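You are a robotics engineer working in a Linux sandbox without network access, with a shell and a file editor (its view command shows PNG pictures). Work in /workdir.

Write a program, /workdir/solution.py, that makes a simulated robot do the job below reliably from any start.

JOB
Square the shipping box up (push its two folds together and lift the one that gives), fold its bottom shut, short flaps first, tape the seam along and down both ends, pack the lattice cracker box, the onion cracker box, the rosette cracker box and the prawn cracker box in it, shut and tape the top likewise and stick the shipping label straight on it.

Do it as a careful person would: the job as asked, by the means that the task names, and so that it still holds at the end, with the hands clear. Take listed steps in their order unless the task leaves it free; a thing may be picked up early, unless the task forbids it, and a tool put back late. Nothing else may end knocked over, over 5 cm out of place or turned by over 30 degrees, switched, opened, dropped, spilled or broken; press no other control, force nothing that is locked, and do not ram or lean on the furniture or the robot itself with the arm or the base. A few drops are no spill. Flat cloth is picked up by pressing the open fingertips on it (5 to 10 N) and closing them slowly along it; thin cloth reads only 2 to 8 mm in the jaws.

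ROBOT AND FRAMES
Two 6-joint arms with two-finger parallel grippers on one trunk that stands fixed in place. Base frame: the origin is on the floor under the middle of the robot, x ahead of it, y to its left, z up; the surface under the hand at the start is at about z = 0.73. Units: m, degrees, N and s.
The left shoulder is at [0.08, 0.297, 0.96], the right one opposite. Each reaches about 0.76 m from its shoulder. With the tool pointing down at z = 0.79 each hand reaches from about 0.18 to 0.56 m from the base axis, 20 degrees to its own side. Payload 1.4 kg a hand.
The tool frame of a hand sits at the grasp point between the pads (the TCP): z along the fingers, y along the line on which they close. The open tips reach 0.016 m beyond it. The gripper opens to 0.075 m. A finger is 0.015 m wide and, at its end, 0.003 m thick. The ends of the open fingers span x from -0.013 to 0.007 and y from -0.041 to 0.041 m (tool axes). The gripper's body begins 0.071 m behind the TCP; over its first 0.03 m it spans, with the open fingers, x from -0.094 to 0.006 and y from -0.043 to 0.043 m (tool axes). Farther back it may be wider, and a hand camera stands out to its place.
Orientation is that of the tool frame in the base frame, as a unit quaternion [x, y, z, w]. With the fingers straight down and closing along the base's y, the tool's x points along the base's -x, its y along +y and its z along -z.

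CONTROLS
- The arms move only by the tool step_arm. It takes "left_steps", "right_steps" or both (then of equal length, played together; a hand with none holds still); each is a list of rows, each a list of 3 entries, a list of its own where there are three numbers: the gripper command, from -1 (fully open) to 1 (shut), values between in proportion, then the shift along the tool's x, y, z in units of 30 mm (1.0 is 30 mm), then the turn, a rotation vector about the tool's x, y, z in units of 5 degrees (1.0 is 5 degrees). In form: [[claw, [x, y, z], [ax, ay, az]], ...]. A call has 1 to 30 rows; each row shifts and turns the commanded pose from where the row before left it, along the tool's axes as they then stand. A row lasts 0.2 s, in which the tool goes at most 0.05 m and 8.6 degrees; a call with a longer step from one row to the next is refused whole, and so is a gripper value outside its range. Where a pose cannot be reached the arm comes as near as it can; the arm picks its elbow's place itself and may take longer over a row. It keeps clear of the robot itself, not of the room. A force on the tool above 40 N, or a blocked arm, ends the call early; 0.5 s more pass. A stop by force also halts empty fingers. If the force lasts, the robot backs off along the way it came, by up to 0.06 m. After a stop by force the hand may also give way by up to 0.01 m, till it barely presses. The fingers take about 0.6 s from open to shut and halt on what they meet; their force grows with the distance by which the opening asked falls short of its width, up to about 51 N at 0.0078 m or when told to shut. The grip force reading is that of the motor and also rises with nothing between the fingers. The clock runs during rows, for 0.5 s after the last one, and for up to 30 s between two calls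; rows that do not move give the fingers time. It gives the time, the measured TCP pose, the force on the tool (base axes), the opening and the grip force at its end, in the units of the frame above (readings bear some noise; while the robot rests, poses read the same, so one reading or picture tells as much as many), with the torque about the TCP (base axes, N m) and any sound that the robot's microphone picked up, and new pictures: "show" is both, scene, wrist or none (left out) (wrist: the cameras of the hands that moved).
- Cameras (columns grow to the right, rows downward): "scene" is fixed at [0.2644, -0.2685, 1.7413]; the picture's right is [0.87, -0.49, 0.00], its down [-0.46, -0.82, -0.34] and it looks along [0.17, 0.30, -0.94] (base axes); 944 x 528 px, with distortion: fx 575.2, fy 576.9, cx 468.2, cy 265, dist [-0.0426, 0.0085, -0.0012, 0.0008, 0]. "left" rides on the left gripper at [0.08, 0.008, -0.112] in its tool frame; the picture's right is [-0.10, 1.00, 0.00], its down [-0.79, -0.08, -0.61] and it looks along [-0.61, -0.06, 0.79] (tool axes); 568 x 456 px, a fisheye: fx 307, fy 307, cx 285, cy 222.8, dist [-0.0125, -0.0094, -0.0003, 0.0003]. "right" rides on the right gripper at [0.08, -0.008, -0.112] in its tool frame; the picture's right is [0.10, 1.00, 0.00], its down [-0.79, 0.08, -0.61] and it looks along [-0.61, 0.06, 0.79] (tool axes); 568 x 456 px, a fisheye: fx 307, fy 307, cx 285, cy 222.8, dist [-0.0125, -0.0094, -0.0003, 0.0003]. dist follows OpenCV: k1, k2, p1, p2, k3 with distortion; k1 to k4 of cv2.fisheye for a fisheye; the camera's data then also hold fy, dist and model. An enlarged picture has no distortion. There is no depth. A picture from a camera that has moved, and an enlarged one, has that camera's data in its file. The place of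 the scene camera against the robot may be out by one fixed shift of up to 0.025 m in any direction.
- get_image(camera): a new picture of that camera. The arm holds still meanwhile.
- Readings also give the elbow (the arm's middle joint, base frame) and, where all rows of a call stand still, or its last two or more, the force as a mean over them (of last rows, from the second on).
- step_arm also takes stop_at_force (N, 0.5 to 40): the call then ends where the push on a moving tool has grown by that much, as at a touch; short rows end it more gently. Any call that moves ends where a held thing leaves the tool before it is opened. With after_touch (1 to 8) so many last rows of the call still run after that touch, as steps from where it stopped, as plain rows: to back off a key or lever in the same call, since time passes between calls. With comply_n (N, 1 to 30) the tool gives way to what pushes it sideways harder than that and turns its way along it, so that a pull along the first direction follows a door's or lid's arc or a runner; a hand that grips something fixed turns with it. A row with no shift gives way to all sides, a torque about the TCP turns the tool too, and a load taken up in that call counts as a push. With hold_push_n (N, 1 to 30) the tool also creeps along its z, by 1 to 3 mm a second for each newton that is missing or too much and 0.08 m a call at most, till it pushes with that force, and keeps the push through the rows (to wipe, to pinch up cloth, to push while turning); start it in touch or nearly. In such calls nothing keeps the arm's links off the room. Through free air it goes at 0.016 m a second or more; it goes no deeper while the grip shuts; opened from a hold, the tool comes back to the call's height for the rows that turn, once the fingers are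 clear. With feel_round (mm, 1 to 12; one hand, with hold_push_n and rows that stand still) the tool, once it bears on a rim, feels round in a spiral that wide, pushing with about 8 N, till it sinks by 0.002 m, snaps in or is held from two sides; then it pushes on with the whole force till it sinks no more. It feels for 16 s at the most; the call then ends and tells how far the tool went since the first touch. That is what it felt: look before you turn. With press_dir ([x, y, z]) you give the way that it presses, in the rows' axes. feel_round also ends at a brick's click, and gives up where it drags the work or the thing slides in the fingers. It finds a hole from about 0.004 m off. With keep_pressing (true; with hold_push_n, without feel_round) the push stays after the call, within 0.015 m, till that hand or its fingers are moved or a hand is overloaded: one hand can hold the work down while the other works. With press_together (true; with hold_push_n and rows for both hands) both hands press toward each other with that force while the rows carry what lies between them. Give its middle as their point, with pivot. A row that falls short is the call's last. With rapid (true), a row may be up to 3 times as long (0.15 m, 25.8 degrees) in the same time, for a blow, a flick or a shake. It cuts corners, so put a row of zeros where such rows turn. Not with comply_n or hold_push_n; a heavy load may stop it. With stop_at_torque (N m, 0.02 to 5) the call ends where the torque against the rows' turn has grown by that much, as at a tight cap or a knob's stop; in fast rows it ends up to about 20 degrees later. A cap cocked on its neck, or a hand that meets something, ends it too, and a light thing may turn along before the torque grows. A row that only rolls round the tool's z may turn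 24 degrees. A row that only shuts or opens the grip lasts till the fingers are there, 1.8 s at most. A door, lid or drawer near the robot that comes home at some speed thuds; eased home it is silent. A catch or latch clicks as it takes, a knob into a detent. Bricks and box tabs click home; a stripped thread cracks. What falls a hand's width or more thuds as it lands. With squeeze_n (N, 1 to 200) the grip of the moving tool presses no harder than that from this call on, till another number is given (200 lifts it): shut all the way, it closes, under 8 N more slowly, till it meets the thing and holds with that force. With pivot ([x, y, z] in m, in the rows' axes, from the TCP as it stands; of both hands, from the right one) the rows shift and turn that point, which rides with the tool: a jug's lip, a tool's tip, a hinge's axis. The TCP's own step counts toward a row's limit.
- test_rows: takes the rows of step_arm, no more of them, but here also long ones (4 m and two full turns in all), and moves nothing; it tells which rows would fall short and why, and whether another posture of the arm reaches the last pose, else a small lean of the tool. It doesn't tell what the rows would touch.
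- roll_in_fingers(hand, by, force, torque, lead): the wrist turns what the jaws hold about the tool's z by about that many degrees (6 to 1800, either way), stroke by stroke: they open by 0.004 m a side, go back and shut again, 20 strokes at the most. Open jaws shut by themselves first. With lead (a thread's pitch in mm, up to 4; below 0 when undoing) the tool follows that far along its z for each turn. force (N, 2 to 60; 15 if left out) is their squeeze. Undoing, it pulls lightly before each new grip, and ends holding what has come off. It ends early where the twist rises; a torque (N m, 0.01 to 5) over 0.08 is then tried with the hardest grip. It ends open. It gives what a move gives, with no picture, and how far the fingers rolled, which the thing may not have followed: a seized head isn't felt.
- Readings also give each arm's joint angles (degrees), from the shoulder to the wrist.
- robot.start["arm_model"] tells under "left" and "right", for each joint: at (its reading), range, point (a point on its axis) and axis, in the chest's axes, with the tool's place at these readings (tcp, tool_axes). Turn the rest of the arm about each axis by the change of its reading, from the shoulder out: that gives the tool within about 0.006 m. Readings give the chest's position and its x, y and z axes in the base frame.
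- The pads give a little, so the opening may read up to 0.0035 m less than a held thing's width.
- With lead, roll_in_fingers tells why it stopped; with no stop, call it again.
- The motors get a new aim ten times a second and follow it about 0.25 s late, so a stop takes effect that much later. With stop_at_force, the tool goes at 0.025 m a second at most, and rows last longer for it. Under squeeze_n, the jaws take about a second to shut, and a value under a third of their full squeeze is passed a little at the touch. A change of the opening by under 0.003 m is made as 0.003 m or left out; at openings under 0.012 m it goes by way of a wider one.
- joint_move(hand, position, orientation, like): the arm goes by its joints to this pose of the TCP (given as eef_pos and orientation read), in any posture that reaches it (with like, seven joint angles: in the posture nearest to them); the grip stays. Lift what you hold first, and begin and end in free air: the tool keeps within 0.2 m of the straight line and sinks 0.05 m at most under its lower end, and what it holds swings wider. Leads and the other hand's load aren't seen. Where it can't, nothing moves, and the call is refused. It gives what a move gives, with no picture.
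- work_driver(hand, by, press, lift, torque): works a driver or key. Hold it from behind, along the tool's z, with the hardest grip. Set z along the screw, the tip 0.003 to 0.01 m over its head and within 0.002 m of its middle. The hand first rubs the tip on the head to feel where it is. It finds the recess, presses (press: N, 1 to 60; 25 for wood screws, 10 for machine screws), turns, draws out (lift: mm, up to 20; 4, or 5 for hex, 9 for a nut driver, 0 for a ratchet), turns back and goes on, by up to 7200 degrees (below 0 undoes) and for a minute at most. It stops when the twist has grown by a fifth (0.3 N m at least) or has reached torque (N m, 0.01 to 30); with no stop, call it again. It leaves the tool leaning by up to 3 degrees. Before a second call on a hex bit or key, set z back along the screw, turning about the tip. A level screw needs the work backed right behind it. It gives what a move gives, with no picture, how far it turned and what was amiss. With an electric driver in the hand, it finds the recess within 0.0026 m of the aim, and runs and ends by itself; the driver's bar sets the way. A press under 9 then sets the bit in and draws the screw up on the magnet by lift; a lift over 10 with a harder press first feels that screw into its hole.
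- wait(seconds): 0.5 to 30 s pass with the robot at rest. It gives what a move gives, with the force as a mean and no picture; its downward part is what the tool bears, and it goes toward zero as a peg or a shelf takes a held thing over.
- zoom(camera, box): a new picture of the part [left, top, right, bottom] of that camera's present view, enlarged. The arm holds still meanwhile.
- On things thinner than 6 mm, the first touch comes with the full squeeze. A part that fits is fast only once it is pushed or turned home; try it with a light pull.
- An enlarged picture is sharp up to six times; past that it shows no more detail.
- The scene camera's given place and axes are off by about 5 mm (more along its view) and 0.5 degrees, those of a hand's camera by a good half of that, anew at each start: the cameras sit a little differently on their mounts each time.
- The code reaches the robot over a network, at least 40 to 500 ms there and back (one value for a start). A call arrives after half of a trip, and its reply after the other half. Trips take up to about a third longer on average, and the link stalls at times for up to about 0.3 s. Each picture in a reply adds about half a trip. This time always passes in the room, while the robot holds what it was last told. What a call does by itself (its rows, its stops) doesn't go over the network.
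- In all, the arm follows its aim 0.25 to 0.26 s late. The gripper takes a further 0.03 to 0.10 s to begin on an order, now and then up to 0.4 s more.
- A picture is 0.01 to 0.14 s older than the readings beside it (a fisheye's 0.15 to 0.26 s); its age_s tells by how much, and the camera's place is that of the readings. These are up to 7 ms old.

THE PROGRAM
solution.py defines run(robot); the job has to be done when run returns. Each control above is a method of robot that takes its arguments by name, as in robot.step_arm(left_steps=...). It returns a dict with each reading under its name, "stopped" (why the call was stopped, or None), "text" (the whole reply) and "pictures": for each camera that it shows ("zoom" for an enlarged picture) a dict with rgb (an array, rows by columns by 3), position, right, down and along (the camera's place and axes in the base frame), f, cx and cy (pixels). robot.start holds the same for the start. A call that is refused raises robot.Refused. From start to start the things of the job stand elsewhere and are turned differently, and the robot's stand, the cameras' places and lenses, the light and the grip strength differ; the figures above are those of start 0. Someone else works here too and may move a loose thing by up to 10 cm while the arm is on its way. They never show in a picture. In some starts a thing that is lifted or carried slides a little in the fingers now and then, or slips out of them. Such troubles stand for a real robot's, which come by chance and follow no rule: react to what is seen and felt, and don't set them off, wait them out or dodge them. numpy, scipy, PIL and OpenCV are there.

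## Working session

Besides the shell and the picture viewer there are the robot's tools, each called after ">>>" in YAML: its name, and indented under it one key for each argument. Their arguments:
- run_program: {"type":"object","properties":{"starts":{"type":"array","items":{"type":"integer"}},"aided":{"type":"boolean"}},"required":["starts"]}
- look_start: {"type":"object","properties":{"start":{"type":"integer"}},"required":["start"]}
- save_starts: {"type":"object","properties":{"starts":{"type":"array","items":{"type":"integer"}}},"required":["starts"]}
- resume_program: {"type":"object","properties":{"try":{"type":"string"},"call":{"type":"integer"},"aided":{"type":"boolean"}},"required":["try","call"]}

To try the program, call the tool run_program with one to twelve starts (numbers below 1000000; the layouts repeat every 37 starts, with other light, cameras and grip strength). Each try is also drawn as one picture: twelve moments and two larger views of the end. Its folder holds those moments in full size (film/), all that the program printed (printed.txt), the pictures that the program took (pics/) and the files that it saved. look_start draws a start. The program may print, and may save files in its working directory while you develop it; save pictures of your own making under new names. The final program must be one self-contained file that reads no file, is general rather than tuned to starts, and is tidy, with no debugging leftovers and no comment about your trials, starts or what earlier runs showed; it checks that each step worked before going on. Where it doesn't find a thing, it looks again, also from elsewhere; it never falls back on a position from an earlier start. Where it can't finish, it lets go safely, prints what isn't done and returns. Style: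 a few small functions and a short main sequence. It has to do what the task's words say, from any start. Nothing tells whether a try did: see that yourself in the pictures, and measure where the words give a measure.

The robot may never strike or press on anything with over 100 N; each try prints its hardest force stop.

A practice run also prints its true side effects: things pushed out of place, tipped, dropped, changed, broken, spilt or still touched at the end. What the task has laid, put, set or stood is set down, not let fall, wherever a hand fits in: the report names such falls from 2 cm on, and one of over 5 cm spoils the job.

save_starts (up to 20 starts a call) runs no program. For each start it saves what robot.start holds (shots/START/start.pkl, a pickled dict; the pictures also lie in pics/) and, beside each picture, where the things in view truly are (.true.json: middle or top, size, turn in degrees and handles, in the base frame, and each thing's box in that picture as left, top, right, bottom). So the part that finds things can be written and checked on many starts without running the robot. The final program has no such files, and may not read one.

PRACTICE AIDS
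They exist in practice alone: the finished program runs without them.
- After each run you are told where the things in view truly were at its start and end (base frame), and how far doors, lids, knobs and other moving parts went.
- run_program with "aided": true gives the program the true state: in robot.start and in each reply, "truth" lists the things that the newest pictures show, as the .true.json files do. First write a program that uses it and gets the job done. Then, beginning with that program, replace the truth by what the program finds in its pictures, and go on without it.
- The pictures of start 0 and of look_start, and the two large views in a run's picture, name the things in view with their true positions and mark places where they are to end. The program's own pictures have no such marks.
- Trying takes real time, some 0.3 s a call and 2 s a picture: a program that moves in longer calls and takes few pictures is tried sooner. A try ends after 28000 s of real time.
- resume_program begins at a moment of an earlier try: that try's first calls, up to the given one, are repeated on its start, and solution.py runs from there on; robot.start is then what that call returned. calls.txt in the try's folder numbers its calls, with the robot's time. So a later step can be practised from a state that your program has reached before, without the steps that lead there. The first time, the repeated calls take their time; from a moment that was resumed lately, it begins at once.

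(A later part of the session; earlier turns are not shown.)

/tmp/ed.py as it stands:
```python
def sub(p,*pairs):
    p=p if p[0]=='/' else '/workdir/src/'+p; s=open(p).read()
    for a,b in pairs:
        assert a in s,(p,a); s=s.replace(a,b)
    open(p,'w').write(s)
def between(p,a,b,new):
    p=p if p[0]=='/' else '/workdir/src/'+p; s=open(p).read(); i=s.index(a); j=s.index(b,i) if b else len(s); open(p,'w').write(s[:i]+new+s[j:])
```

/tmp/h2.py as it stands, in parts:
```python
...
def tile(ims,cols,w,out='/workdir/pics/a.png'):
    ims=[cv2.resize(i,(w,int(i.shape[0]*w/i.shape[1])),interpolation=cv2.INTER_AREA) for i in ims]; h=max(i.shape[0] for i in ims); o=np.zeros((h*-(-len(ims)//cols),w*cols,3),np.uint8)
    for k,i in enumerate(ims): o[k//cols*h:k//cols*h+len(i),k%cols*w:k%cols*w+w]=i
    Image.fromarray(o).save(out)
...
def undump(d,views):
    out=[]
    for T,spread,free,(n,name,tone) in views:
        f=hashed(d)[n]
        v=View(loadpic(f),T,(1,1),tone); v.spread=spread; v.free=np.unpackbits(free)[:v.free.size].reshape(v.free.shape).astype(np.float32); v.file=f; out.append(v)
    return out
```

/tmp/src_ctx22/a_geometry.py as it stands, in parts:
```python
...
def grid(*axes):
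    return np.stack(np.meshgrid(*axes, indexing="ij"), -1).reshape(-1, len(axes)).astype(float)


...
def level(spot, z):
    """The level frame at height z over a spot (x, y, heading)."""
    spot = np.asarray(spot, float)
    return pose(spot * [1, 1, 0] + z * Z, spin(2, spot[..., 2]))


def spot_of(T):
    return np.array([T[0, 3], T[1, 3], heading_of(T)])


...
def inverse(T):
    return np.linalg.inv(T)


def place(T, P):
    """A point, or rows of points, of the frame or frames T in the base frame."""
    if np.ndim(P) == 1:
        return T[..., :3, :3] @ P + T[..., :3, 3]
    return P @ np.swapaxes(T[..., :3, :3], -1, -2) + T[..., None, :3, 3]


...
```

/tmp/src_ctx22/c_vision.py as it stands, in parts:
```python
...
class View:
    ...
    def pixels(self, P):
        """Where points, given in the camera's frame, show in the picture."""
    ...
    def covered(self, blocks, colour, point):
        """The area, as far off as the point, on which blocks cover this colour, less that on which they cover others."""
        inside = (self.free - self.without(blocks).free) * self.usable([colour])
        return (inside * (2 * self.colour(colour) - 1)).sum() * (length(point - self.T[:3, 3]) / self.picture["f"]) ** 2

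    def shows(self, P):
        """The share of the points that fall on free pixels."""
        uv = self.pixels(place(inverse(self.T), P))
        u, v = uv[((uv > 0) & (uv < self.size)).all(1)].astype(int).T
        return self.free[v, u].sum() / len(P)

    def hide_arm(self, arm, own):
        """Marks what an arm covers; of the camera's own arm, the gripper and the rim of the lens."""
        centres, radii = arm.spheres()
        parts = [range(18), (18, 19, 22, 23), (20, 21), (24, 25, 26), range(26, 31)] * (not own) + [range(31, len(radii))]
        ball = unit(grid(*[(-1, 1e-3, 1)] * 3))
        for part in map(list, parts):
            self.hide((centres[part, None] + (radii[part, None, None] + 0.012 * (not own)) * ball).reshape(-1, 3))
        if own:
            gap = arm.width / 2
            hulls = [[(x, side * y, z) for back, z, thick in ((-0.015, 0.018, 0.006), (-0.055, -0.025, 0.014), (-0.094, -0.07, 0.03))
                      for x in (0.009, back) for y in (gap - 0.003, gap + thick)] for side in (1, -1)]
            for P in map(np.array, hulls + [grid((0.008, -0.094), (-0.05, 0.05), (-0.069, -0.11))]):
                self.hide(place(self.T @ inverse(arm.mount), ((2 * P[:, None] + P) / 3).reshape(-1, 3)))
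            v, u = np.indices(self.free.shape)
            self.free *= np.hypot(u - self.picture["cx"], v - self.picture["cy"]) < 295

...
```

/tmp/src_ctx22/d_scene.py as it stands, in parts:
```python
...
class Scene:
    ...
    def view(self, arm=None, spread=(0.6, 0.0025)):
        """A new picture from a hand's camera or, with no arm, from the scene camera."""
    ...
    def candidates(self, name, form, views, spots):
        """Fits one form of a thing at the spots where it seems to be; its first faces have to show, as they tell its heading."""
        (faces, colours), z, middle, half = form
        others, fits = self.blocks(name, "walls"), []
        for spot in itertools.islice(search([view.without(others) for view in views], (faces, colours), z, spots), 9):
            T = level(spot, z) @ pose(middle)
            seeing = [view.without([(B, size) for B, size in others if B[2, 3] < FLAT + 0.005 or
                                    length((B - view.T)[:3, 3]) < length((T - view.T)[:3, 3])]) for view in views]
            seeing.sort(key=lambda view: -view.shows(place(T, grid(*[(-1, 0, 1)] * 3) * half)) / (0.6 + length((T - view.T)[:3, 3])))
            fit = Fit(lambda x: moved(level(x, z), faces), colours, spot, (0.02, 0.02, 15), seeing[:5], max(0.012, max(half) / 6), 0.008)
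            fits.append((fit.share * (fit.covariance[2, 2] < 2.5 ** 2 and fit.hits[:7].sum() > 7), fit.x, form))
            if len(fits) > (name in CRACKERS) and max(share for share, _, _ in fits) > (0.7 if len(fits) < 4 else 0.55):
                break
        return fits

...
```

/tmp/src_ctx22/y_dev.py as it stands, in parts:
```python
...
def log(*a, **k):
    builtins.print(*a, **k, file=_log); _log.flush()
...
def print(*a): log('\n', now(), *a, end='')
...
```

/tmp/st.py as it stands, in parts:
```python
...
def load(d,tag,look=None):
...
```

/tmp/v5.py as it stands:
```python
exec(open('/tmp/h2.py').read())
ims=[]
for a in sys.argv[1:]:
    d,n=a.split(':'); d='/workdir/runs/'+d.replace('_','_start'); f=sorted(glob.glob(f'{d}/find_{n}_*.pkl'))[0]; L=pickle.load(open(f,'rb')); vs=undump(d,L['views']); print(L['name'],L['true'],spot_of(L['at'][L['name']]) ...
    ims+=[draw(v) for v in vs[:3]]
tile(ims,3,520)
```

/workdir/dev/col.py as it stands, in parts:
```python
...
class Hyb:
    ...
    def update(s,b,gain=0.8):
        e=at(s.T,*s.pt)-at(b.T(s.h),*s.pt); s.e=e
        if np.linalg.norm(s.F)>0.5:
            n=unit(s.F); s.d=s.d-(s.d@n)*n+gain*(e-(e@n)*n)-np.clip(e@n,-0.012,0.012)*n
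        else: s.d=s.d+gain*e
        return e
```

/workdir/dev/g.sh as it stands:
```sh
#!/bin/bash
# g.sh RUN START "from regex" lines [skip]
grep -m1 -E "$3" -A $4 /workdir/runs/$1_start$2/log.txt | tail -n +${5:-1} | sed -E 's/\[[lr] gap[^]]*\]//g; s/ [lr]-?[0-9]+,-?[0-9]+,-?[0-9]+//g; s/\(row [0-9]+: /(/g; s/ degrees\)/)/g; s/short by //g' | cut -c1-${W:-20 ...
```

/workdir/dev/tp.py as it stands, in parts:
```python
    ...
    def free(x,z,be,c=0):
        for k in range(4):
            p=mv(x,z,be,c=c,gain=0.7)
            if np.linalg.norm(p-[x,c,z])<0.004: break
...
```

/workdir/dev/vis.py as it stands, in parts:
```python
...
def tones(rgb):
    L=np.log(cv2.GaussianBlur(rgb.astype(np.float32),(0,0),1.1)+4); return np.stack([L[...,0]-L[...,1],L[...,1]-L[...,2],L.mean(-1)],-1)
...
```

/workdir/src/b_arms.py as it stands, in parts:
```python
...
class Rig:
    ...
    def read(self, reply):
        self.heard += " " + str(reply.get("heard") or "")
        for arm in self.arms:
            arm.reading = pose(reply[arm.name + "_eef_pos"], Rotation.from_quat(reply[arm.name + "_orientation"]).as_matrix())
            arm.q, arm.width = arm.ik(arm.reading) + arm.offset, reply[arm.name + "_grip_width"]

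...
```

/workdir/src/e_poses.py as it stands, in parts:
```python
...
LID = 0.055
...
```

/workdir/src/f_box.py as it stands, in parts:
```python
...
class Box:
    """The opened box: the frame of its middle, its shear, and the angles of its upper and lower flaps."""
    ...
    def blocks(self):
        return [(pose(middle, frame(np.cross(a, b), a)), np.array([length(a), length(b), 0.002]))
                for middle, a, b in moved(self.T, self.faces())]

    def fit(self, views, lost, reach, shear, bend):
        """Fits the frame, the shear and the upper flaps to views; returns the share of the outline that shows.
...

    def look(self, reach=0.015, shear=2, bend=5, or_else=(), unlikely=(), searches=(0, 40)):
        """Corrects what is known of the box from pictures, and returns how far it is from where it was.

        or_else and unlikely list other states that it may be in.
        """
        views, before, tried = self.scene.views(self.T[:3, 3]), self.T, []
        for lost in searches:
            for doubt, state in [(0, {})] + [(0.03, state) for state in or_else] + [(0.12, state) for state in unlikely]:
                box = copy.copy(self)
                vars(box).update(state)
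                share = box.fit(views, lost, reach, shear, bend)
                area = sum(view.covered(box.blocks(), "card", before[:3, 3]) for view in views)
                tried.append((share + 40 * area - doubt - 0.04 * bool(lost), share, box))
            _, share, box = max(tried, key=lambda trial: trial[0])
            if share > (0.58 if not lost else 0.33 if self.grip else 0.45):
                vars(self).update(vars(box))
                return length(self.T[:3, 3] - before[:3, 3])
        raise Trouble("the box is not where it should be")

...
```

View /workdir/runs/126_start45/film.png

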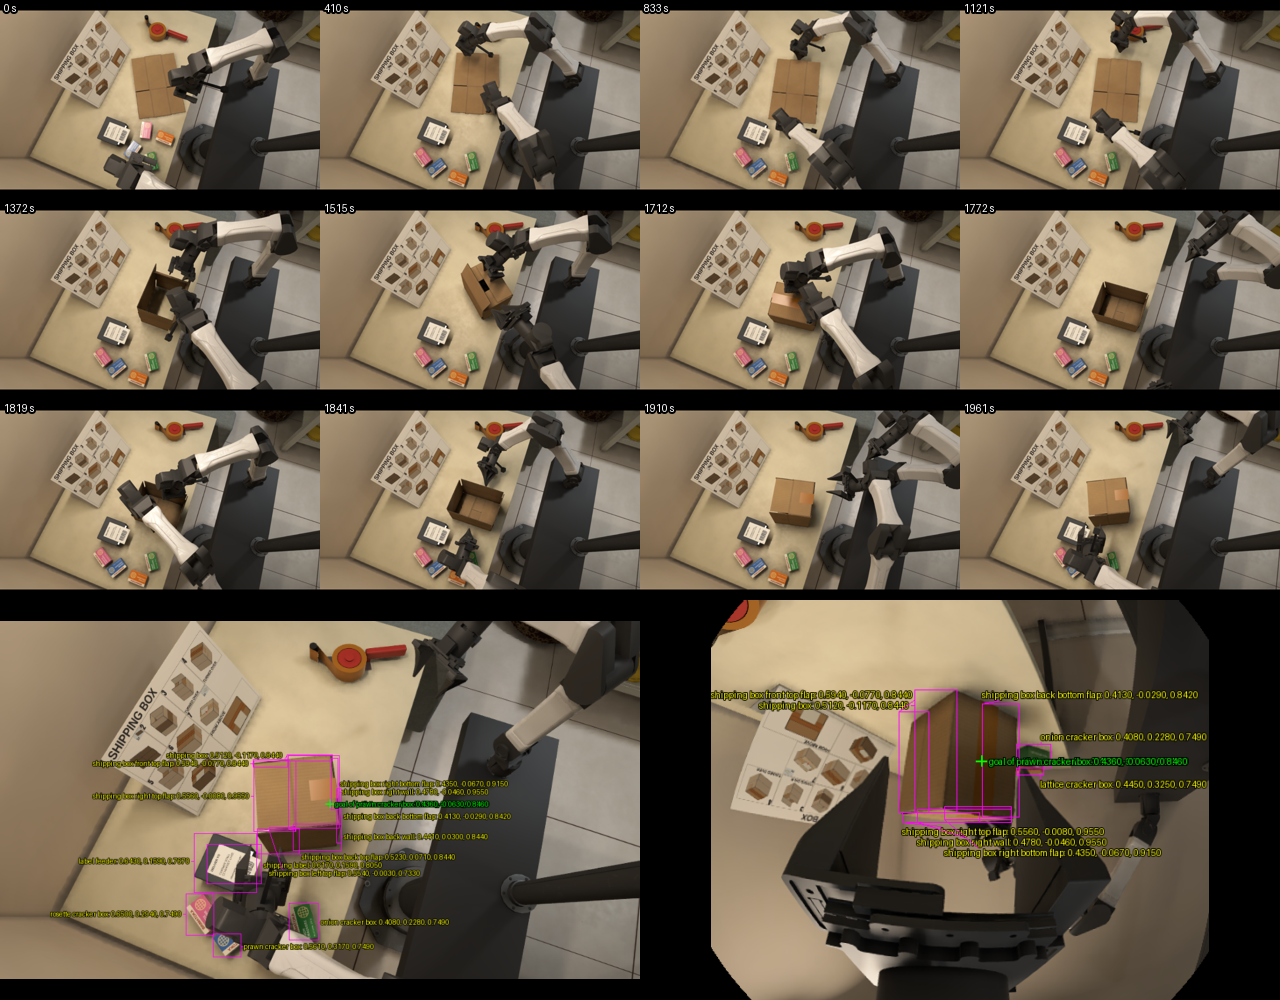

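```bash
cd /workdir && cat > /tmp/t8.py <<'P'
exec(open('/tmp/h2.py').read())
import re
def lid(vs,T):
    P=place(level(spot_of(T),0.91),grid(np.linspace(-0.09,0.09,12),(-0.065,-0.05,-0.035,0.035,0.05,0.065),[0])); out=[]
    for v in vs:
        uv=v.pixels(place(inverse(v.T),P)); u,w=uv[((uv>0)&(uv<v.size)).all(1)].astype(int).T; t=v.tones[w,u,2][v.free[w,u]>0.5]
        out.append('%s%d:%s'%(v.file.split('_')[-1][0],len(t),'%.2f/%.2f/%.2f'%tuple(np.percentile(t,(15,50,85))) if len(t)>10 else '-'))
    return ' '.join(out)
for d in sorted(glob.glob('/workdir/runs/1[12][2-8]_start*')):
    if not os.path.exists(d+'/log.txt'): continue
    L=[m for l in open(d+'/log.txt') for m in [re.match(r' #(\d+) (roll_over|tape_seam) \((\S+),(\S+),(\S+)\) .*\] ([\d/]+) (T\S+)',l)] if m]
    seen=set()
    for m in L:
        k=m[2]+str(m[6].count('/')>1)
        if k in seen or k=='roll_overFalse': continue
        seen.add(k)
        try: g=pickle.load(open(f'{d}/look_{m[1]}.pkl','rb')); vs=undump(d,g['views'])
        except Exception as e: continue
        print(d[14:].replace('start',''),'closed' if m[2][0]=='t' else 'OPEN  ',lid(vs,level([float(x) for x in m.groups()[2:5]],0)),m[6] if m[2][0]=='r' else '',flush=True)
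P
python3 /tmp/t8.py | sort -k2,2 -s | cut -c1-130
```

```text
113_26 OPEN   s72:-1.51/-0.95/-0.61 l61:-1.04/-0.92/-0.81 r24:-1.05/-0.98/-0.89 14/22/14/80/73/10
115_20 OPEN   s72:-1.86/-1.09/-0.56 l27:-1.37/-1.30/-1.01 r0:- 85/82/59
118_112 OPEN   s72:-1.69/-0.95/-0.72 l29:-1.58/-1.40/-1.24 r1:- 74/69/39
118_113 OPEN   s72:-0.45/-0.39/-0.35 l32:-0.21/-0.17/0.05 r23:-0.23/-0.21/-0.18 49/50/38/50/23/36
118_118 OPEN   s72:-1.69/-0.89/-0.64 l21:-1.64/-1.29/-1.13 r2:- 82/72/42
118_119 OPEN   s72:-1.29/-0.94/-0.57 l38:-1.19/-1.08/-0.98 r36:-1.16/-1.11/-0.96 85/79/14
118_122 OPEN   s72:-1.65/-1.04/-0.59 l17:-1.21/-1.00/-0.96 r0:- 90/77/55
118_124 OPEN   s72:-1.47/-1.03/-0.45 l26:-1.20/-1.02/-0.92 r29:-1.16/-1.11/-0.89 86/78/44
122_21 OPEN   s72:-1.46/-0.91/-0.55 l18:-1.34/-0.85/-0.71 r3:- 86/75/58/53/64
122_23 OPEN   s72:-1.65/-1.25/-0.52 l28:-1.37/-1.15/-0.99 r1:- 83/81/32/58/67
122_28 OPEN   s72:-1.67/-1.47/-0.62 l15:-1.32/-1.18/-1.10 r0:- 79/80/37/70/64
122_6 OPEN   s72:-1.52/-0.96/-0.53 l16:-1.34/-1.19/-1.02 r0:- 81/72/50/53/58
126_42 OPEN   s72:-1.66/-1.14/-0.73 l18:-1.14/-1.08/-1.03 r23:-1.09/-0.97/-0.92 83/62/56/55/51
126_45 OPEN   s72:-1.71/-1.37/-0.55 l23:-1.38/-1.26/-1.11 r27:-1.26/-1.19/-0.88 80/83/33/70/62
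126_47 OPEN   s0:- l19:-1.26/-1.16/-1.00 r4:- 74/63/28/27/11
126_48 OPEN   s72:-1.51/-1.05/-0.53 l15:-1.27/-1.11/-0.99 r1:- 82/81/51/63/70
126_49 OPEN   s72:-1.67/-1.14/-0.58 l20:-1.36/-1.17/-1.05 r0:- 80/62/36/46/55
126_51 OPEN   s72:-1.56/-1.11/-0.96 l16:-1.33/-1.23/-1.04 r1:- 87/84/37/69/74
126_52 OPEN   s72:-1.48/-0.98/-0.52 l18:-0.98/-0.94/-0.87 r27:-0.92/-0.77/-0.69 84/70/54/52/56
126_54 OPEN   s72:-1.60/-1.01/-0.60 l24:-1.25/-1.01/-0.86 r26:-1.07/-0.92/-0.80 86/82/60/62/68
126_56 OPEN   s72:-1.47/-1.08/-0.53 l23:-1.62/-1.30/-1.21 r2:- 77/70/40/53/63
113_12 closed s72:-0.50/-0.47/-0.36 l49:-0.42/-0.39/-0.33 
113_13 closed s72:-0.36/-0.34/-0.31 l49:-0.18/-0.13/-0.11 
113_13 closed s72:-0.51/-0.45/-0.41 l52:-0.63/-0.43/-0.37 
113_17 closed s72:-0.42/-0.40/-0.38 l49:-0.40/-0.37/-0.35 
113_20 closed s22:-1.99/-0.51/-0.49 l38:-1.64/-0.57/-0.35 
113_20 closed s10:- l30:-1.03/-0.71/-0.45 
113_26 closed s72:-0.45/-0.41/-0.38 l22:-0.40/-0.38/-0.35 r66:-0.47/-0.35/-0.25 
113_27 closed s72:-0.45/-0.43/-0.37 l51:-0.40/-0.39/-0.37 
113_76 closed s72:-0.46/-0.44/-0.38 l46:-0.38/-0.35/-0.32 
114_76 closed s72:-0.47/-0.44/-0.40 l46:-0.27/-0.25/-0.23 
115_20 closed s72:-0.40/-0.36/-0.30 l23:-0.36/-0.25/-0.24 r70:-0.38/-0.33/-0.28 
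118_112 closed s72:-0.47/-0.44/-0.41 l19:-0.61/-0.39/-0.38 r71:-0.50/-0.42/-0.39 
118_113 closed s72:-0.44/-0.41/-0.36 l18:-0.29/-0.28/-0.25 r69:-0.42/-0.33/-0.28 
118_118 closed s72:-0.40/-0.36/-0.32 l25:-0.42/-0.41/-0.40 r67:-0.40/-0.35/-0.30 
118_119 closed s72:-0.50/-0.45/-0.41 l22:-0.25/-0.24/-0.21 r68:-0.67/-0.54/-0.49 
118_122 closed s72:-0.44/-0.41/-0.37 l19:-0.49/-0.40/-0.37 r66:-0.59/-0.48/-0.40 
118_124 closed s72:-0.36/-0.32/-0.28 l22:-0.24/-0.23/-0.22 r68:-0.38/-0.33/-0.28 
122_21 closed s72:-0.35/-0.30/-0.24 l19:-0.37/-0.33/-0.32 r67:-0.39/-0.32/-0.26 
122_23 closed s72:-0.38/-0.34/-0.30 l27:-0.38/-0.30/-0.28 r54:-0.43/-0.38/-0.33 
122_28 closed s72:-0.45/-0.40/-0.35 l14:-0.47/-0.44/-0.41 r69:-0.47/-0.40/-0.33 
122_6 closed s72:-0.36/-0.32/-0.26 l16:-0.79/-0.46/-0.26 r67:-0.32/-0.23/-0.16 
126_42 closed s72:-0.54/-0.48/-0.43 l27:-0.41/-0.36/-0.34 r67:-0.52/-0.45/-0.40 
126_45 closed s72:-0.46/-0.43/-0.38 l21:-0.30/-0.26/-0.24 r70:-0.51/-0.39/-0.34 
126_47 closed s32:-0.45/-0.43/-0.40 l26:-0.36/-0.28/-0.26 r63:-0.63/-0.50/-0.40 
126_48 closed s72:-0.43/-0.39/-0.36 l15:-0.61/-0.37/-0.35 r66:-0.44/-0.35/-0.28 
126_49 closed s72:-0.44/-0.40/-0.35 l21:-0.30/-0.28/-0.24 r70:-0.47/-0.40/-0.37 
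126_51 closed s72:-0.39/-0.35/-0.32 l16:-0.39/-0.37/-0.35 r70:-0.50/-0.36/-0.31 
126_52 closed s72:-0.42/-0.39/-0.34 l16:-0.51/-0.27/-0.25 r65:-0.47/-0.33/-0.30 
126_54 closed s72:-0.41/-0.39/-0.34 l18:-0.61/-0.44/-0.34 r66:-0.49/-0.40/-0.35 
126_56 closed s72:-0.43/-0.38/-0.35 l25:-0.46/-0.42/-0.40 r66:-0.38/-0.30/-0.24 
128_54 closed s72:-0.42/-0.38/-0.34 l20:-0.99/-0.96/-0.66 r68:-1.32/-0.35/-0.18 
```

```bash
cd /workdir && python3 - <<'P'
exec(open('/tmp/ed.py').read())
between('c_vision.py','    def shows','    def hide_arm','''    def shades(self, P):
        """The brightness of those of the points that fall on free pixels."""
        uv = self.pixels(place(inverse(self.T), P))
        u, v = uv[((uv > 0) & (uv < self.size)).all(1)].astype(int).T
        return self.tones[v, u, 2][self.free[v, u] > 0.5]

''')
sub('d_scene.py',("-view.shows(place(T, grid(*[(-1, 0, 1)] * 3) * half)) /","-len(view.shades(place(T, grid(*[(-1, 0, 1)] * 3) * half))) /"))
sub('f_box.py',('''    def look(self, reach=0.015''','''    def gloom(self, views):
        """How much darker than card the open side of the empty box looks; its outline does not tell which side that is."""
        P = place(self.T, grid(np.linspace(-0.09, 0.09, 12), (-0.06, -0.04, 0.04, 0.06), [-0.131 if self.empty else 0.131]))
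        shades = [shade for view in views if (view.T[:3, 3] - P[0]) @ (P.mean(0) - self.T[:3, 3]) > 0.01 for shade in view.shades(P)]
        return np.clip(-0.7 - np.median(shades), -0.3, 0.3) if len(shades) > 8 and self.taped and not self.packed else 0

    def look(self, reach=0.015'''),
("tried.append((share + 40 * area - doubt","tried.append((share + 40 * area + box.gloom(views) / 2 - doubt"))
P
grep -n "shows(" src/*.py /tmp/*.py | cut -c1-100
cat > /tmp/t9.py <<'P'
import sys; A=sys.argv[1:]; sys.argv=sys.argv[:1]
exec(open('/tmp/h2.py').read())
class S: rig=None
for a in A:
    d,n=a.split(':'); d='/workdir/runs/'+d.replace('_','_start'); g=pickle.load(open(f'{d}/look_{n}.pkl','rb')); vs=undump(d,g['views'])
    k=dict(zip(('reach','shear','bend','or_else'),g['a'])); k=dict(dict(reach=0.015,shear=2,bend=5,or_else=(),searches=[0]),**k,**g['k']); out=[]
    for st in [{},*k['or_else']]:
        b=Box(S(),g['T'],g['shear']); b.upper,b.lower=g['upper'],g['lower']; b.taped=True; vars(b).update(st)
        sh=b.fit(vs,k['searches'][0],k['reach'],k['shear'],k['bend']); ar=40*sum(v.covered(b.blocks(),'card',g['T'][:3,3]) for v in vs)
        out.append('%s%s %.2f%+.2f%+.2f'%('e' if b.empty else '',b.T[:3,2].round().astype(int),sh,ar,b.gloom(vs)/2))
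    print(a,' | '.join(out))
P
grep -h -E "(roll_over|locate).*/.*/" runs/118_start113/log.txt runs/113_start26/log.txt | cut -c1-150; python3 /tmp/t9.py 126_45:833 126_45:842 126_45:890 126_45:925
```

```text
 #375 locate (0.468,-0.138,-39) mv11 92[91,90,93,84] 84/14/10/19/44/16/14/26/37/21/13/25/24 T92[90,91,90,90] e-10,-2,-0/-0 l-1,-3,3 r1,1,2 
 #378 locate (0.469,-0.138,-39) mv1 92[89,90,84,85] 86/47/50/47/60/53/61/64/64/66/86 T92[90,91,90,90] e-9,-2,-0/-0 l-1,-3,1 r1,1,1 
 #474 locate (0.479,-0.147,-38) mv11 92[86,91,93,93] 83/4/9/16/47/8/11/24/32/22/25/20/26 T92[90,91,90,90] e-10,-2,-0/-0 l-1,-4,3 r1,1,2 
 #477 locate (0.479,-0.146,-38) mv0 92[88,92,93,85] 83/47/51/47/60/53/62/63/65/65/86 T92[90,91,90,90] e-9,-2,-0/-0 l-1,-3,1 r1,1,1 
 #574 locate (0.497,-0.160,-35) mv20 91[91,90,93,93] 86/12/12/19/50/20/20/28/41/7/18/19/29 T92[90,91,90,90] e-9,-3,-0/0 l-1,-3,4 r1,2,2 
 #577 locate (0.497,-0.159,-35) mv0 91[91,91,93,93] 85/50/51/50/63/55/65/65/68/68/87 T92[90,91,90,90] e-9,-2,-0/-0 l-1,-3,2 r1,2,2 
 #679 locate (0.446,-0.122,-42) mv24 92[90,90,85,84] 87/13/18/12/16/16/16/23/35/10/16/14/37 T92[90,91,90,-] e-9,-2,-0/-0 l-1,-3,3 r1,1,2 
 #682 locate (0.447,-0.121,-42) mv1 92[87,90,84,84] 86/47/47/49/59/52/62/68/62/67/86 T92[90,91,90,-] e-9,-2,-0/-0 l-1,-3,2 r1,1,1 
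 #795 roll_over (0.499,-0.066,5) mv48 91[90,90,94,94] 17/64 T92[90,91,90,90] e-5,-2,-8/-1 l1,-0,-1 r1,1,1 
 #800 roll_over (0.492,-0.074,-1) mv10 91[90,90,94,94] 52/48 T92[90,90,90,90] e-8,27,47/-0 l0,0,1 r-1,1,-2 
 #811 roll_over (0.497,-0.055,-1) mv34 91[-1,1,-0,-0] 49/50/38/50/23/36 T88[-,1,3,-0] e-5,31,-28/127 l-0,-1,1 r-1,-0,-1  spot (0.404,-0.076,-80) 16
 #418 roll_over (0.556,-0.207,-12) mv129 90[1,-0,-0,-1] 14/22/14/80/73/10 T88[1,-,1,-1] e11,2,4/0 l-1,-2,1 r0,1,2  spot (0.404,-0.076,-87) 16
126_45:833 [0 0 1] 0.80+4.82+0.15 | e[0 0 1] 0.82+4.88+0.00 | [-1  0  0] 0.29+3.98+0.15 | [ 0 -1  0] 0.69+4.67+0.10 | [0 1 0] 0.66+4.66+0.15
126_45:842 e[0 0 1] 0.77+4.58+0.00 | e[0 0 1] 0.77+4.58+0.00 | [0 0 1] 0.73+4.42+0.15 | [-1  1  0] 0.07-2.15+0.15 | [ 0 -1  0] 0.36+4.19+0.13 | [0 0 1] 0.72+4.42+0.15 | [ 0 -1  0] 0.19+3.37+0.12 | [-1  0  0] 0.30+3.67+0.15 | e[0 0 1] 0.11+1.79+0.00 | e[0 0 1] 0.48+3.32+0.00 | e[0 0 1] 0.14+2.81+0.00 | e[0 0 1] 0.79+4.58+0.00
126_45:890 [0 0 1] 0.24+4.10-0.14 | e[0 0 1] 0.43+4.17+0.00 | [-1  0  0] 0.83+5.02+0.15 | [ 0 -1  0] 0.12+3.69+0.02 | [0 1 0] 0.31+3.89+0.15
126_45:925 [0 1 0] 0.65+5.76+0.15 | e[0 0 1] 0.32+4.45+0.00 | [0 0 1] 0.32+4.90+0.15 | [ 0 -1  0] 0.58+5.53+0.05 | [1 0 0] 0.29+4.39+0.00 | [0 0 1] 0.19+4.62+0.15 | [0 1 0] 0.69+5.75+0.15 | [-1  0  0] 0.31+4.63+0.15
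```

```bash
cd /workdir && python3 - <<'P'
exec(open('/tmp/ed.py').read())
between('f_box.py','    def gloom','    def look(self','''    def lighting(self, views):
        """Scores the taped, empty box by whether it is dark inside or bright on its bottom, as its outline is the same either way up."""
        P = place(self.T, grid(np.linspace(-0.09, 0.09, 12), (-0.06, -0.04, 0.04, 0.06), [LID if self.empty else 0.131]))
        shades = [shade for view in views if place(inverse(self.T), view.T[:3, 3])[2] > 0.2 for shade in view.shades(P)]
        if len(shades) < 8 or self.packed or not self.taped:
            return 0
        return np.clip(np.median(shades) + 0.7, -0.3, 0.3) * (0.6 if self.empty else -0.6)

''')
sub('f_box.py',("box.gloom(views) / 2","box.lighting(views)"))
P
sed -i 's/b.gloom(vs)\/2/b.lighting(vs)/' /tmp/t9.py; python3 /tmp/t9.py 126_45:833 126_45:842; W=200 dev/g.sh 118 113 "#78[0-9] |#79[0-9] " 12;  W=250 dev/g.sh 129 52 "^== " 60 | tail -22
```

```text
126_45:833 [0 0 1] 0.80+4.82+0.18 | e[0 0 1] 0.82+4.88-0.18 | [-1  0  0] 0.29+3.98+0.18 | [ 0 -1  0] 0.69+4.67+0.12 | [0 1 0] 0.66+4.66+0.18
126_45:842 e[0 0 1] 0.77+4.58-0.18 | e[0 0 1] 0.77+4.58-0.18 | [0 0 1] 0.73+4.42+0.18 | [-1  1  0] 0.07-2.15+0.18 | [ 0 -1  0] 0.36+4.19+0.16 | [0 0 1] 0.72+4.42+0.18 | [ 0 -1  0] 0.19+3.37+0.14 | [-1  0  0] 0.30+3.67+0.18 | e[0 0 1] 0.11+1.79-0.10 | e[0 0 1] 0.48+3.32-0.18 | e[0 0 1] 0.14+2.81-0.11 | e[0 0 1] 0.79+4.58-0.18
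 #783 slide (0.477,-0.023,4) mv7 91[90,90,94,94] 83 T92[90,91,90,90] e-11,-4,-0/-0  SHORT 784 l (arm would meet other arm; 0.009 m and 2.0)
 #787 slide (0.478,-0.023,4) mv0 91[90,90,94,94] 83 T92[90,91,90,90] e-11,-4,-0/-0  STOP 791 in row 16 (right hand): the arm was blocked (hand on something 
 #795 roll_over (0.499,-0.066,5) mv48 91[90,90,94,94] 17/64 T92[90,91,90,90] e-5,-2,-8/-1 
 #800 roll_over (0.492,-0.074,-1) mv10 91[90,90,94,94] 52/48 T92[90,90,90,90] e-8,27,47/-0 
 #811 roll_over (0.497,-0.055,-1) mv34 91[-1,1,-0,-0] 49/50/38/50/23/36 T88[-,1,3,-0] e-5,31,-28/127  spot (0.404,-0.076,-80) 16
 #815 take (0.497,-0.053,178) mv2 90[4,-5,-7,-3] 43/58 T88[-1,1,3,-0] e-5,32,-28/-1  SHORT 820 r (arm can't take that pose from this posture; 0.0 m and 3.0)
 #826 take (0.500,-0.060,178) mv7 89[3,-4,-13,-0] 43/61 T89[1,1,3,2] e-3,30,-28/-0  SHORT 831 r (arm can't take that pose from this posture; 0.0 m and 3.0)
 #837 take (0.499,-0.037,-178) mv23 88[3,-3,-14,0] 42/59 T89[1,1,3,2] e-5,30,-28/-0 
 #841 take (0.499,-0.037,-178) mv1 88[3,-3,-14,1] 38/59 T89[1,1,3,2] e-5,30,-28/-0 
 #847 Trouble: the right hand got no grip on the flap turn_over take
== 56 recover #847 t=1266
 #155 Trouble: the right hand cannot reach far enough tape_seam take_gun clear_away
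== 260 recover #155 t=1242
 #164 locate (0.511,-0.142,-43) mv5 88[94,84,51,52] 72/57/79/89/72 T88[88,89,52,53] e5,13,4/-179 
 #167 locate (0.511,-0.142,-43) mv0 88[91,80,51,51] 89/66/60/50/79/65/65/91/78/76/70 T88[88,89,52,53] e5,13,4/-179 
== 209 fold_long_flaps #167 t=1254 spot (0.524,-0.136,-40) 14
 #171 take (0.511,-0.142,-42) mv0 88[89,80,51,52] 88 T88[88,89,52,53] e5,13,4/-179 
 #182 fold_near (0.514,-0.145,-43) mv6 89[90,81,51,52] 79 T88[88,89,52,50] e6,12,3/-179 
 #198 fold_near (0.518,-0.145,-42) mv4 88[90,81,90,35] 88/76 T89[90,90,36,90] e7,13,4/-179 
 #213 fold_long (0.518,-0.146,-42) mv1 89[90,90,90,90] 85/64 T89[90,90,90,90] e7,12,4/-179 
== 310 tape_seam #213 t=1315 gun 18,17/2; gun False; gun 12,23/2;
 #226 Trouble: the right hand cannot reach far enough tape_seam take_gun clear_away
== 360 recover #226 t=1337
 #235 locate (0.514,-0.141,-42) mv7 89[93,85,52,52] 71/57/75/92/70 T89[88,89,52,53] e5,13,4/-179 
 #238 locate (0.514,-0.141,-42) mv0 88[92,83,52,52] 92/59/58/61/78/63/63/92/75/82/70 T89[88,89,52,53] e5,13,4/-179 
== 309 fold_long_flaps #238 t=1352 spot (0.440,-0.208,-52) 13
 #242 take (0.513,-0.141,-42) mv1 88[93,85,51,52] 86 T89[88,89,52,53] e5,14,4/-179 
 #253 fold_near (0.434,-0.208,-54) mv13 89[90,83,51,53] 83 T89[88,89,52,51] e6,11,4/-179 
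 #271 fold_near (0.437,-0.208,-53) mv3 89[90,82,91,36] 83/73 T89[90,90,37,90] e9,11,4/-179 
 #288 fold_long (0.437,-0.210,-53) mv2 90[90,90,89,90] 75/57 T89[90,90,90,90] e9,10,4/-179 
== 410 tape_seam #288 t=1415
 #288 Trouble: the right hand cannot reach far enough tape_seam take_gun clear_away
== 460 recover #288 t=1415
```

```bash
cd /workdir && for d in runs/1[012][0-9]_start* runs/13[0-9]_start*; do [ -f $d/log.txt ] || continue; n=$(grep -c -E "take r gun" $d/log.txt); s=$(grep -E "left the tool|STOP [0-9]+ .*(held|left the)" $d/log.txt | grep -c -E "gun"); [ "$n" -gt 0 ] && echo -n "${d#runs/}:$n/$s " | sed 's/start//'; done; echo; grep -E "take r gun" runs/12[6-9]_start52/log.txt runs/13[0-3]_start52/log.txt | cut -c1-330
```

```text
103_37:1/0 103_38:1/0 103_44:2/0 103_46:1/0 103_53:2/0 103_55:2/0 103_59:2/0 103_62:1/0 103_67:3/0 103_72:1/0 105_74:2/1 105_75:5/0 105_76:1/0 105_77:4/0 105_79:2/0 105_81:3/0 105_82:4/0 105_85:2/0 106_79:1/0 107_74:1/0 109_81:1/0 110_81:1/0 111_81:1/0 112_81:1/0 113_12:2/0 113_13:2/0 113_17:2/0 113_19:1/1 113_20:2/0 113_24:1/0 113_26:2/0 113_27:2/0 113_76:2/0 113_79:1/0 114_76:1/0 115_20:1/0 117_9:1/0 118_111:2/1 118_112:5/0 118_113:6/0 118_114:6/0 118_116:1/0 118_118:6/0 118_119:4/0 118_122:4/0 118_123:1/0 118_124:5/0 121_22:1/0 122_18:33/0 122_21:3/0 122_22:25/0 122_23:7/2 122_28:2/0 122_36:6/0 122_6:4/0 122_9:1/0 126_41:1/0 126_42:4/0 126_45:2/0 126_47:4/0 126_48:4/0 126_49:4/0 126_51:4/0 126_52:7/1 126_54:3/0 126_56:4/0 128_54:1/1 129_52:1/1 130_54:1/0 
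runs/126_start52/log.txt: #55 take r gun 8 gun 18,10/1; w22 True
runs/126_start52/log.txt: #266 take r gun 8 gun 21,10/1; w22 True inhand 5 -3,0,-3 92 inhand 5 -2,0,-4 91 83,12y-53 99,39y-42 123,-62 122,-53 122,-48R 121,-31R 121,-12R 131,2 137,31 96,12R 69,12R 46,12R 15,12R -22,12R -49,11R -78,10R -91,10 -101,12R -108,11 -114,11 -137,-13y-8 -126,-5R -126,-21R -126,-44R -125,-52S -160,-61
runs/126_start52/log.txt: #633 take r gun 8 gun 21,10/2; w22 True inhand 5 -3,0,-6 92 STOP 644 in row 15 (right hand): the held thing left the tool; the comm [r gap7/3 q0,-1,0,-0,-1,-2 f1] gun 19,17/1;
runs/126_start52/log.txt: #654 take r gun 5 gun 20,15/1; w22 True inhand 7 -2,0,4 83 inhand 7 -2,0,3 90 83,12y-56 99,38y-41 126,-67R 125,-42y-6RSR 124,-17 124,-12R 136,5 137,21 119,6 116,7y-6 115,7 116,6y5 115,7y13 115,6y13 115,7y13 117,6 113,7y-10 113,7y-10 113,7y-10 114,7y13 113,7y18 113,7y19 113,7y19 114,7y-13 112,7y-18 112,7
runs/126_start52/log.txt: #873 take r gun 4 gun 20,14/1; w22 True inhand 7 -0,0,3 85 inhand 7 -1,0,2 90 83,14y-56 98,36y-40 95,-70RSR 95,-35 95,-17 93,-5 89,-2y10 88,-1y11 88,-1y13 87,-0 87,-1 89,-2y-7 88,-2y14 90,-3y18 94,-15y16 95,-30y-22 95,-22y-24 95,-17y-22 <snap>
runs/126_start52/log.txt: #998 take r gun 4 gun 21,13/2; w22 True inhand 1 -2,0,5 82 inhand 2 -3,0,4 91 83,7y-57 104,32y-39 123,-62R 122,-42SR 122,-16R 133,3y6 133,26 98,11R 73,11 71,11 58,11y8 57,11y8 56,11y10 56,11 56,11y-8R 44,11y-12 42,11y-11 34,11R 19,11 17,11 9,11y6 8,11y8 7,11y9 8,11 9,11R -10,11y-11R -45,11y-11R -79,10y-
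runs/126_start52/log.txt: #1125 take r gun 5 gun 20,15/1; w22 True
runs/129_start52/log.txt: #0 take r gun 8 gun 22,10/2; w22 True inhand 5 -2,0,-5 93 STOP 11 in row 15 (right hand): the held thing left the tool; the comm [r gap10/4 q0,-1,0,-1,-2,-2 f1] JUMPr moved 0 1 0.8s gun 19,18/1; gun 19,17/2;grep: runs/13[0-3]_start52/log.txt: No such file or directory
```

```bash
cd /workdir && for r in 105_start74 113_start19 118_start111 122_start23 128_start54; do echo "--$r"; grep -E -B1 -A3 "take r gun.*left the tool|put gun.*left the tool" runs/$r/log.txt | sed -E 's/\[[lr] gap[^]]*\]//g' | cut -c1-240 | head -12; done
```

```text
--105_start74
 #286 take r gun 8 gun 13,1/1; w22 True <rip> <snap> <rip>    
 #344 put gun (0.370,-0.605,30) STOP 348 pped in row 5 (right hand): the held thing left the tool; the comma  gun -34,104/-49;
 #361 tape_seam (0.483,-0.128,-30) mv22 89[90,90,90,90] 84 T88[89,-,-,53] e11,3,-0/0 l0,-1,1 
 #361 EXC Trouble('the tape does not hold the seam') tape_seam:1780 check:26

--113_start19
 #55 take r gun 8 gun 22,2/2; w22 True
 #63 put gun (0.350,-0.625,50) inhand 0 -15,-1,1 89 STOP 65 in row 7 (right hand): the held thing left the tool; the comma <thud>  gun 22,0/3;
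== 1 unfold #76 t=164 spot (0.440,-0.184,-110) 9
 #80 slide (0.411,-0.199,-80) mv0 2[-0,0,-0,-0] 90 T2[0,-0,0,0] e11,3,-0/1 l1,0,-3 
 #87 slide (0.442,-0.190,-106) mv6 2[-0,0,-0,-0] 93 T2[0,-,-0,0] e11,5,-1/1 l-0,-2,-2 
--118_start111
 #525 take r gun 8 gun 15,2/0; w22 True inhand 5 -1,0,-5 88 inhand 5 -1,0,-5 86 84,7y-57 100,36y-41 124,-62 123,-54 123,-48R 123,-33 123,-10R 137,2 139,33 98,12R 70,12R 45,12R 17,12 15,12R -22,12R -48,12R -77,12R -91,12 -98,12R -107,12 -130
 #587 put gun (0.347,-0.600,29) inhand 5 -1,1,-5 83 STOP 590 in row 29 (right hand): the held thing left the tool; the comm <thud>  gun False; gun False;
 #605 Trouble: the gun was not found tape_seam put put
== 55 recover #605 t=905
--122_start23
== 5 tape_seam #416 t=709
 #416 take r gun 8 gun -28,-2/-2; w22 True inhand 7 -5,-0,-3 92 STOP 427 in row 23 (right hand): the held thing left the tool; the comm <thud>  gun 125,-96/-4;
 #436 take r gun 4 gun -31,-7/-3; w22 True inhand 3 -4,-0,-2 79 inhand 3 -4,0,-3 93 85,11y-55 103,35y-39 100,-65 99,-45 97,-42 96,-50y8 95,-49y8 94,-45y8 93,-41y11 68,-56y-11 67,-39y-11 67,-38y-13 67,-41y-13 66,-49y13 66,-37y20 66,-37y20 66
 #477 Trouble: the tape does not run tape_seam up_right_end lay
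== 55 recover #477 t=823
 #481 put gun (0.147,-0.771,-22) inhand 2 -4,0,-3 92 STOP 484 in row 30 (right hand): the held thing left the tool; the comm <thud>  gun -33,-5/-4;
 #497 locate (0.355,-0.118,-42) mv62 88[2,2,11,-3] 19/10/13/38/47/14/11/17/25/16/8/9/8 T88[89,89,53,53] e-8,-7,-0/-3 l-0,-2,2 r1,2,1 
 #500 locate (0.354,-0.117,-42) mv1 88[89,93,52,51] 48/47/42/48/60/51/61/68/84/84/71 T88[89,89,53,53] e-9,-7,-0/-3 l-1,-2,0 r0,1,-0 
== 104 fold_long_flaps #500 t=874 spot (0.404,-0.160,-46) 16
--128_start54
 SHORT 52 r right hand out of reach, approached as far as the arm can: row 8 (row 8: the arm would meet the other arm; short by 0.006 m and 0.0 degrees)
 #54 put gun (0.394,-0.655,48) inhand 5 -4,0,-8 87 STOP 57 in row 29 (right hand): the held thing left the tool; the commanded pose is now the measured one  gun -17,-11/-2;
 #70 tape_seam (0.449,-0.177,-52) mv1 91[90,90,84,86] 95/81 T91[90,90,90,90] e-4,-11,4/178 l-1,-1,1 r-0,1,1 
== 11 take_label #70 t=1404
```

```bash
cd /workdir && python3 - <<'P'
exec(open('/tmp/h2.py').read())
ims=[]
for d in ('118_start111','129_start52'):
    f=sorted(glob.glob(f'/workdir/runs/{d}/film/*.png')); print([x.split('/')[-1] for x in f][-4:])
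    ims+=[np.array(Image.open(x).convert('RGB')) for x in f if 'end' in x or x==f[-1]][:2]
tile(ims,2,640)
P
```

```text
['08_665s.png', '09_706s.png', '10_885s.png', '11_905s.png']
['08_1277s.png', '09_1337s.png', '10_1362s.png', '11_1415s.png']
```

View /workdir/pics/a.png

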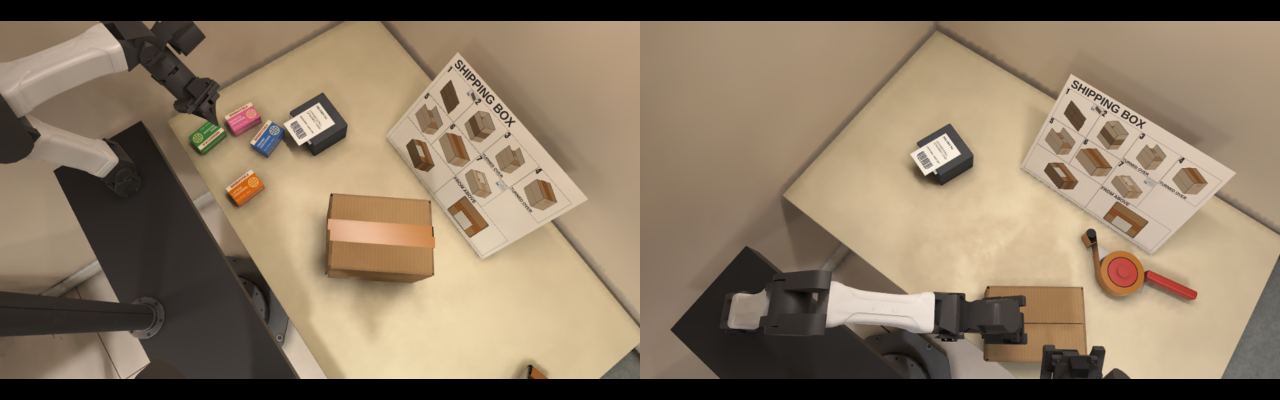

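```bash
cd /workdir && ls runs/118_start111/find_* | tail -3; python3 /tmp/v5.py 118_111:$(ls runs/118_start111/find_59* | head -1 | sed -E 's/.*find_([0-9]+)_.*/\1/')
```

```text
runs/118_start111/find_599_12.pkl
runs/118_start111/find_605_13.pkl
runs/118_start111/find_71_10.pkl
gun [ 0.402 -0.697 15.   ] None 3
```

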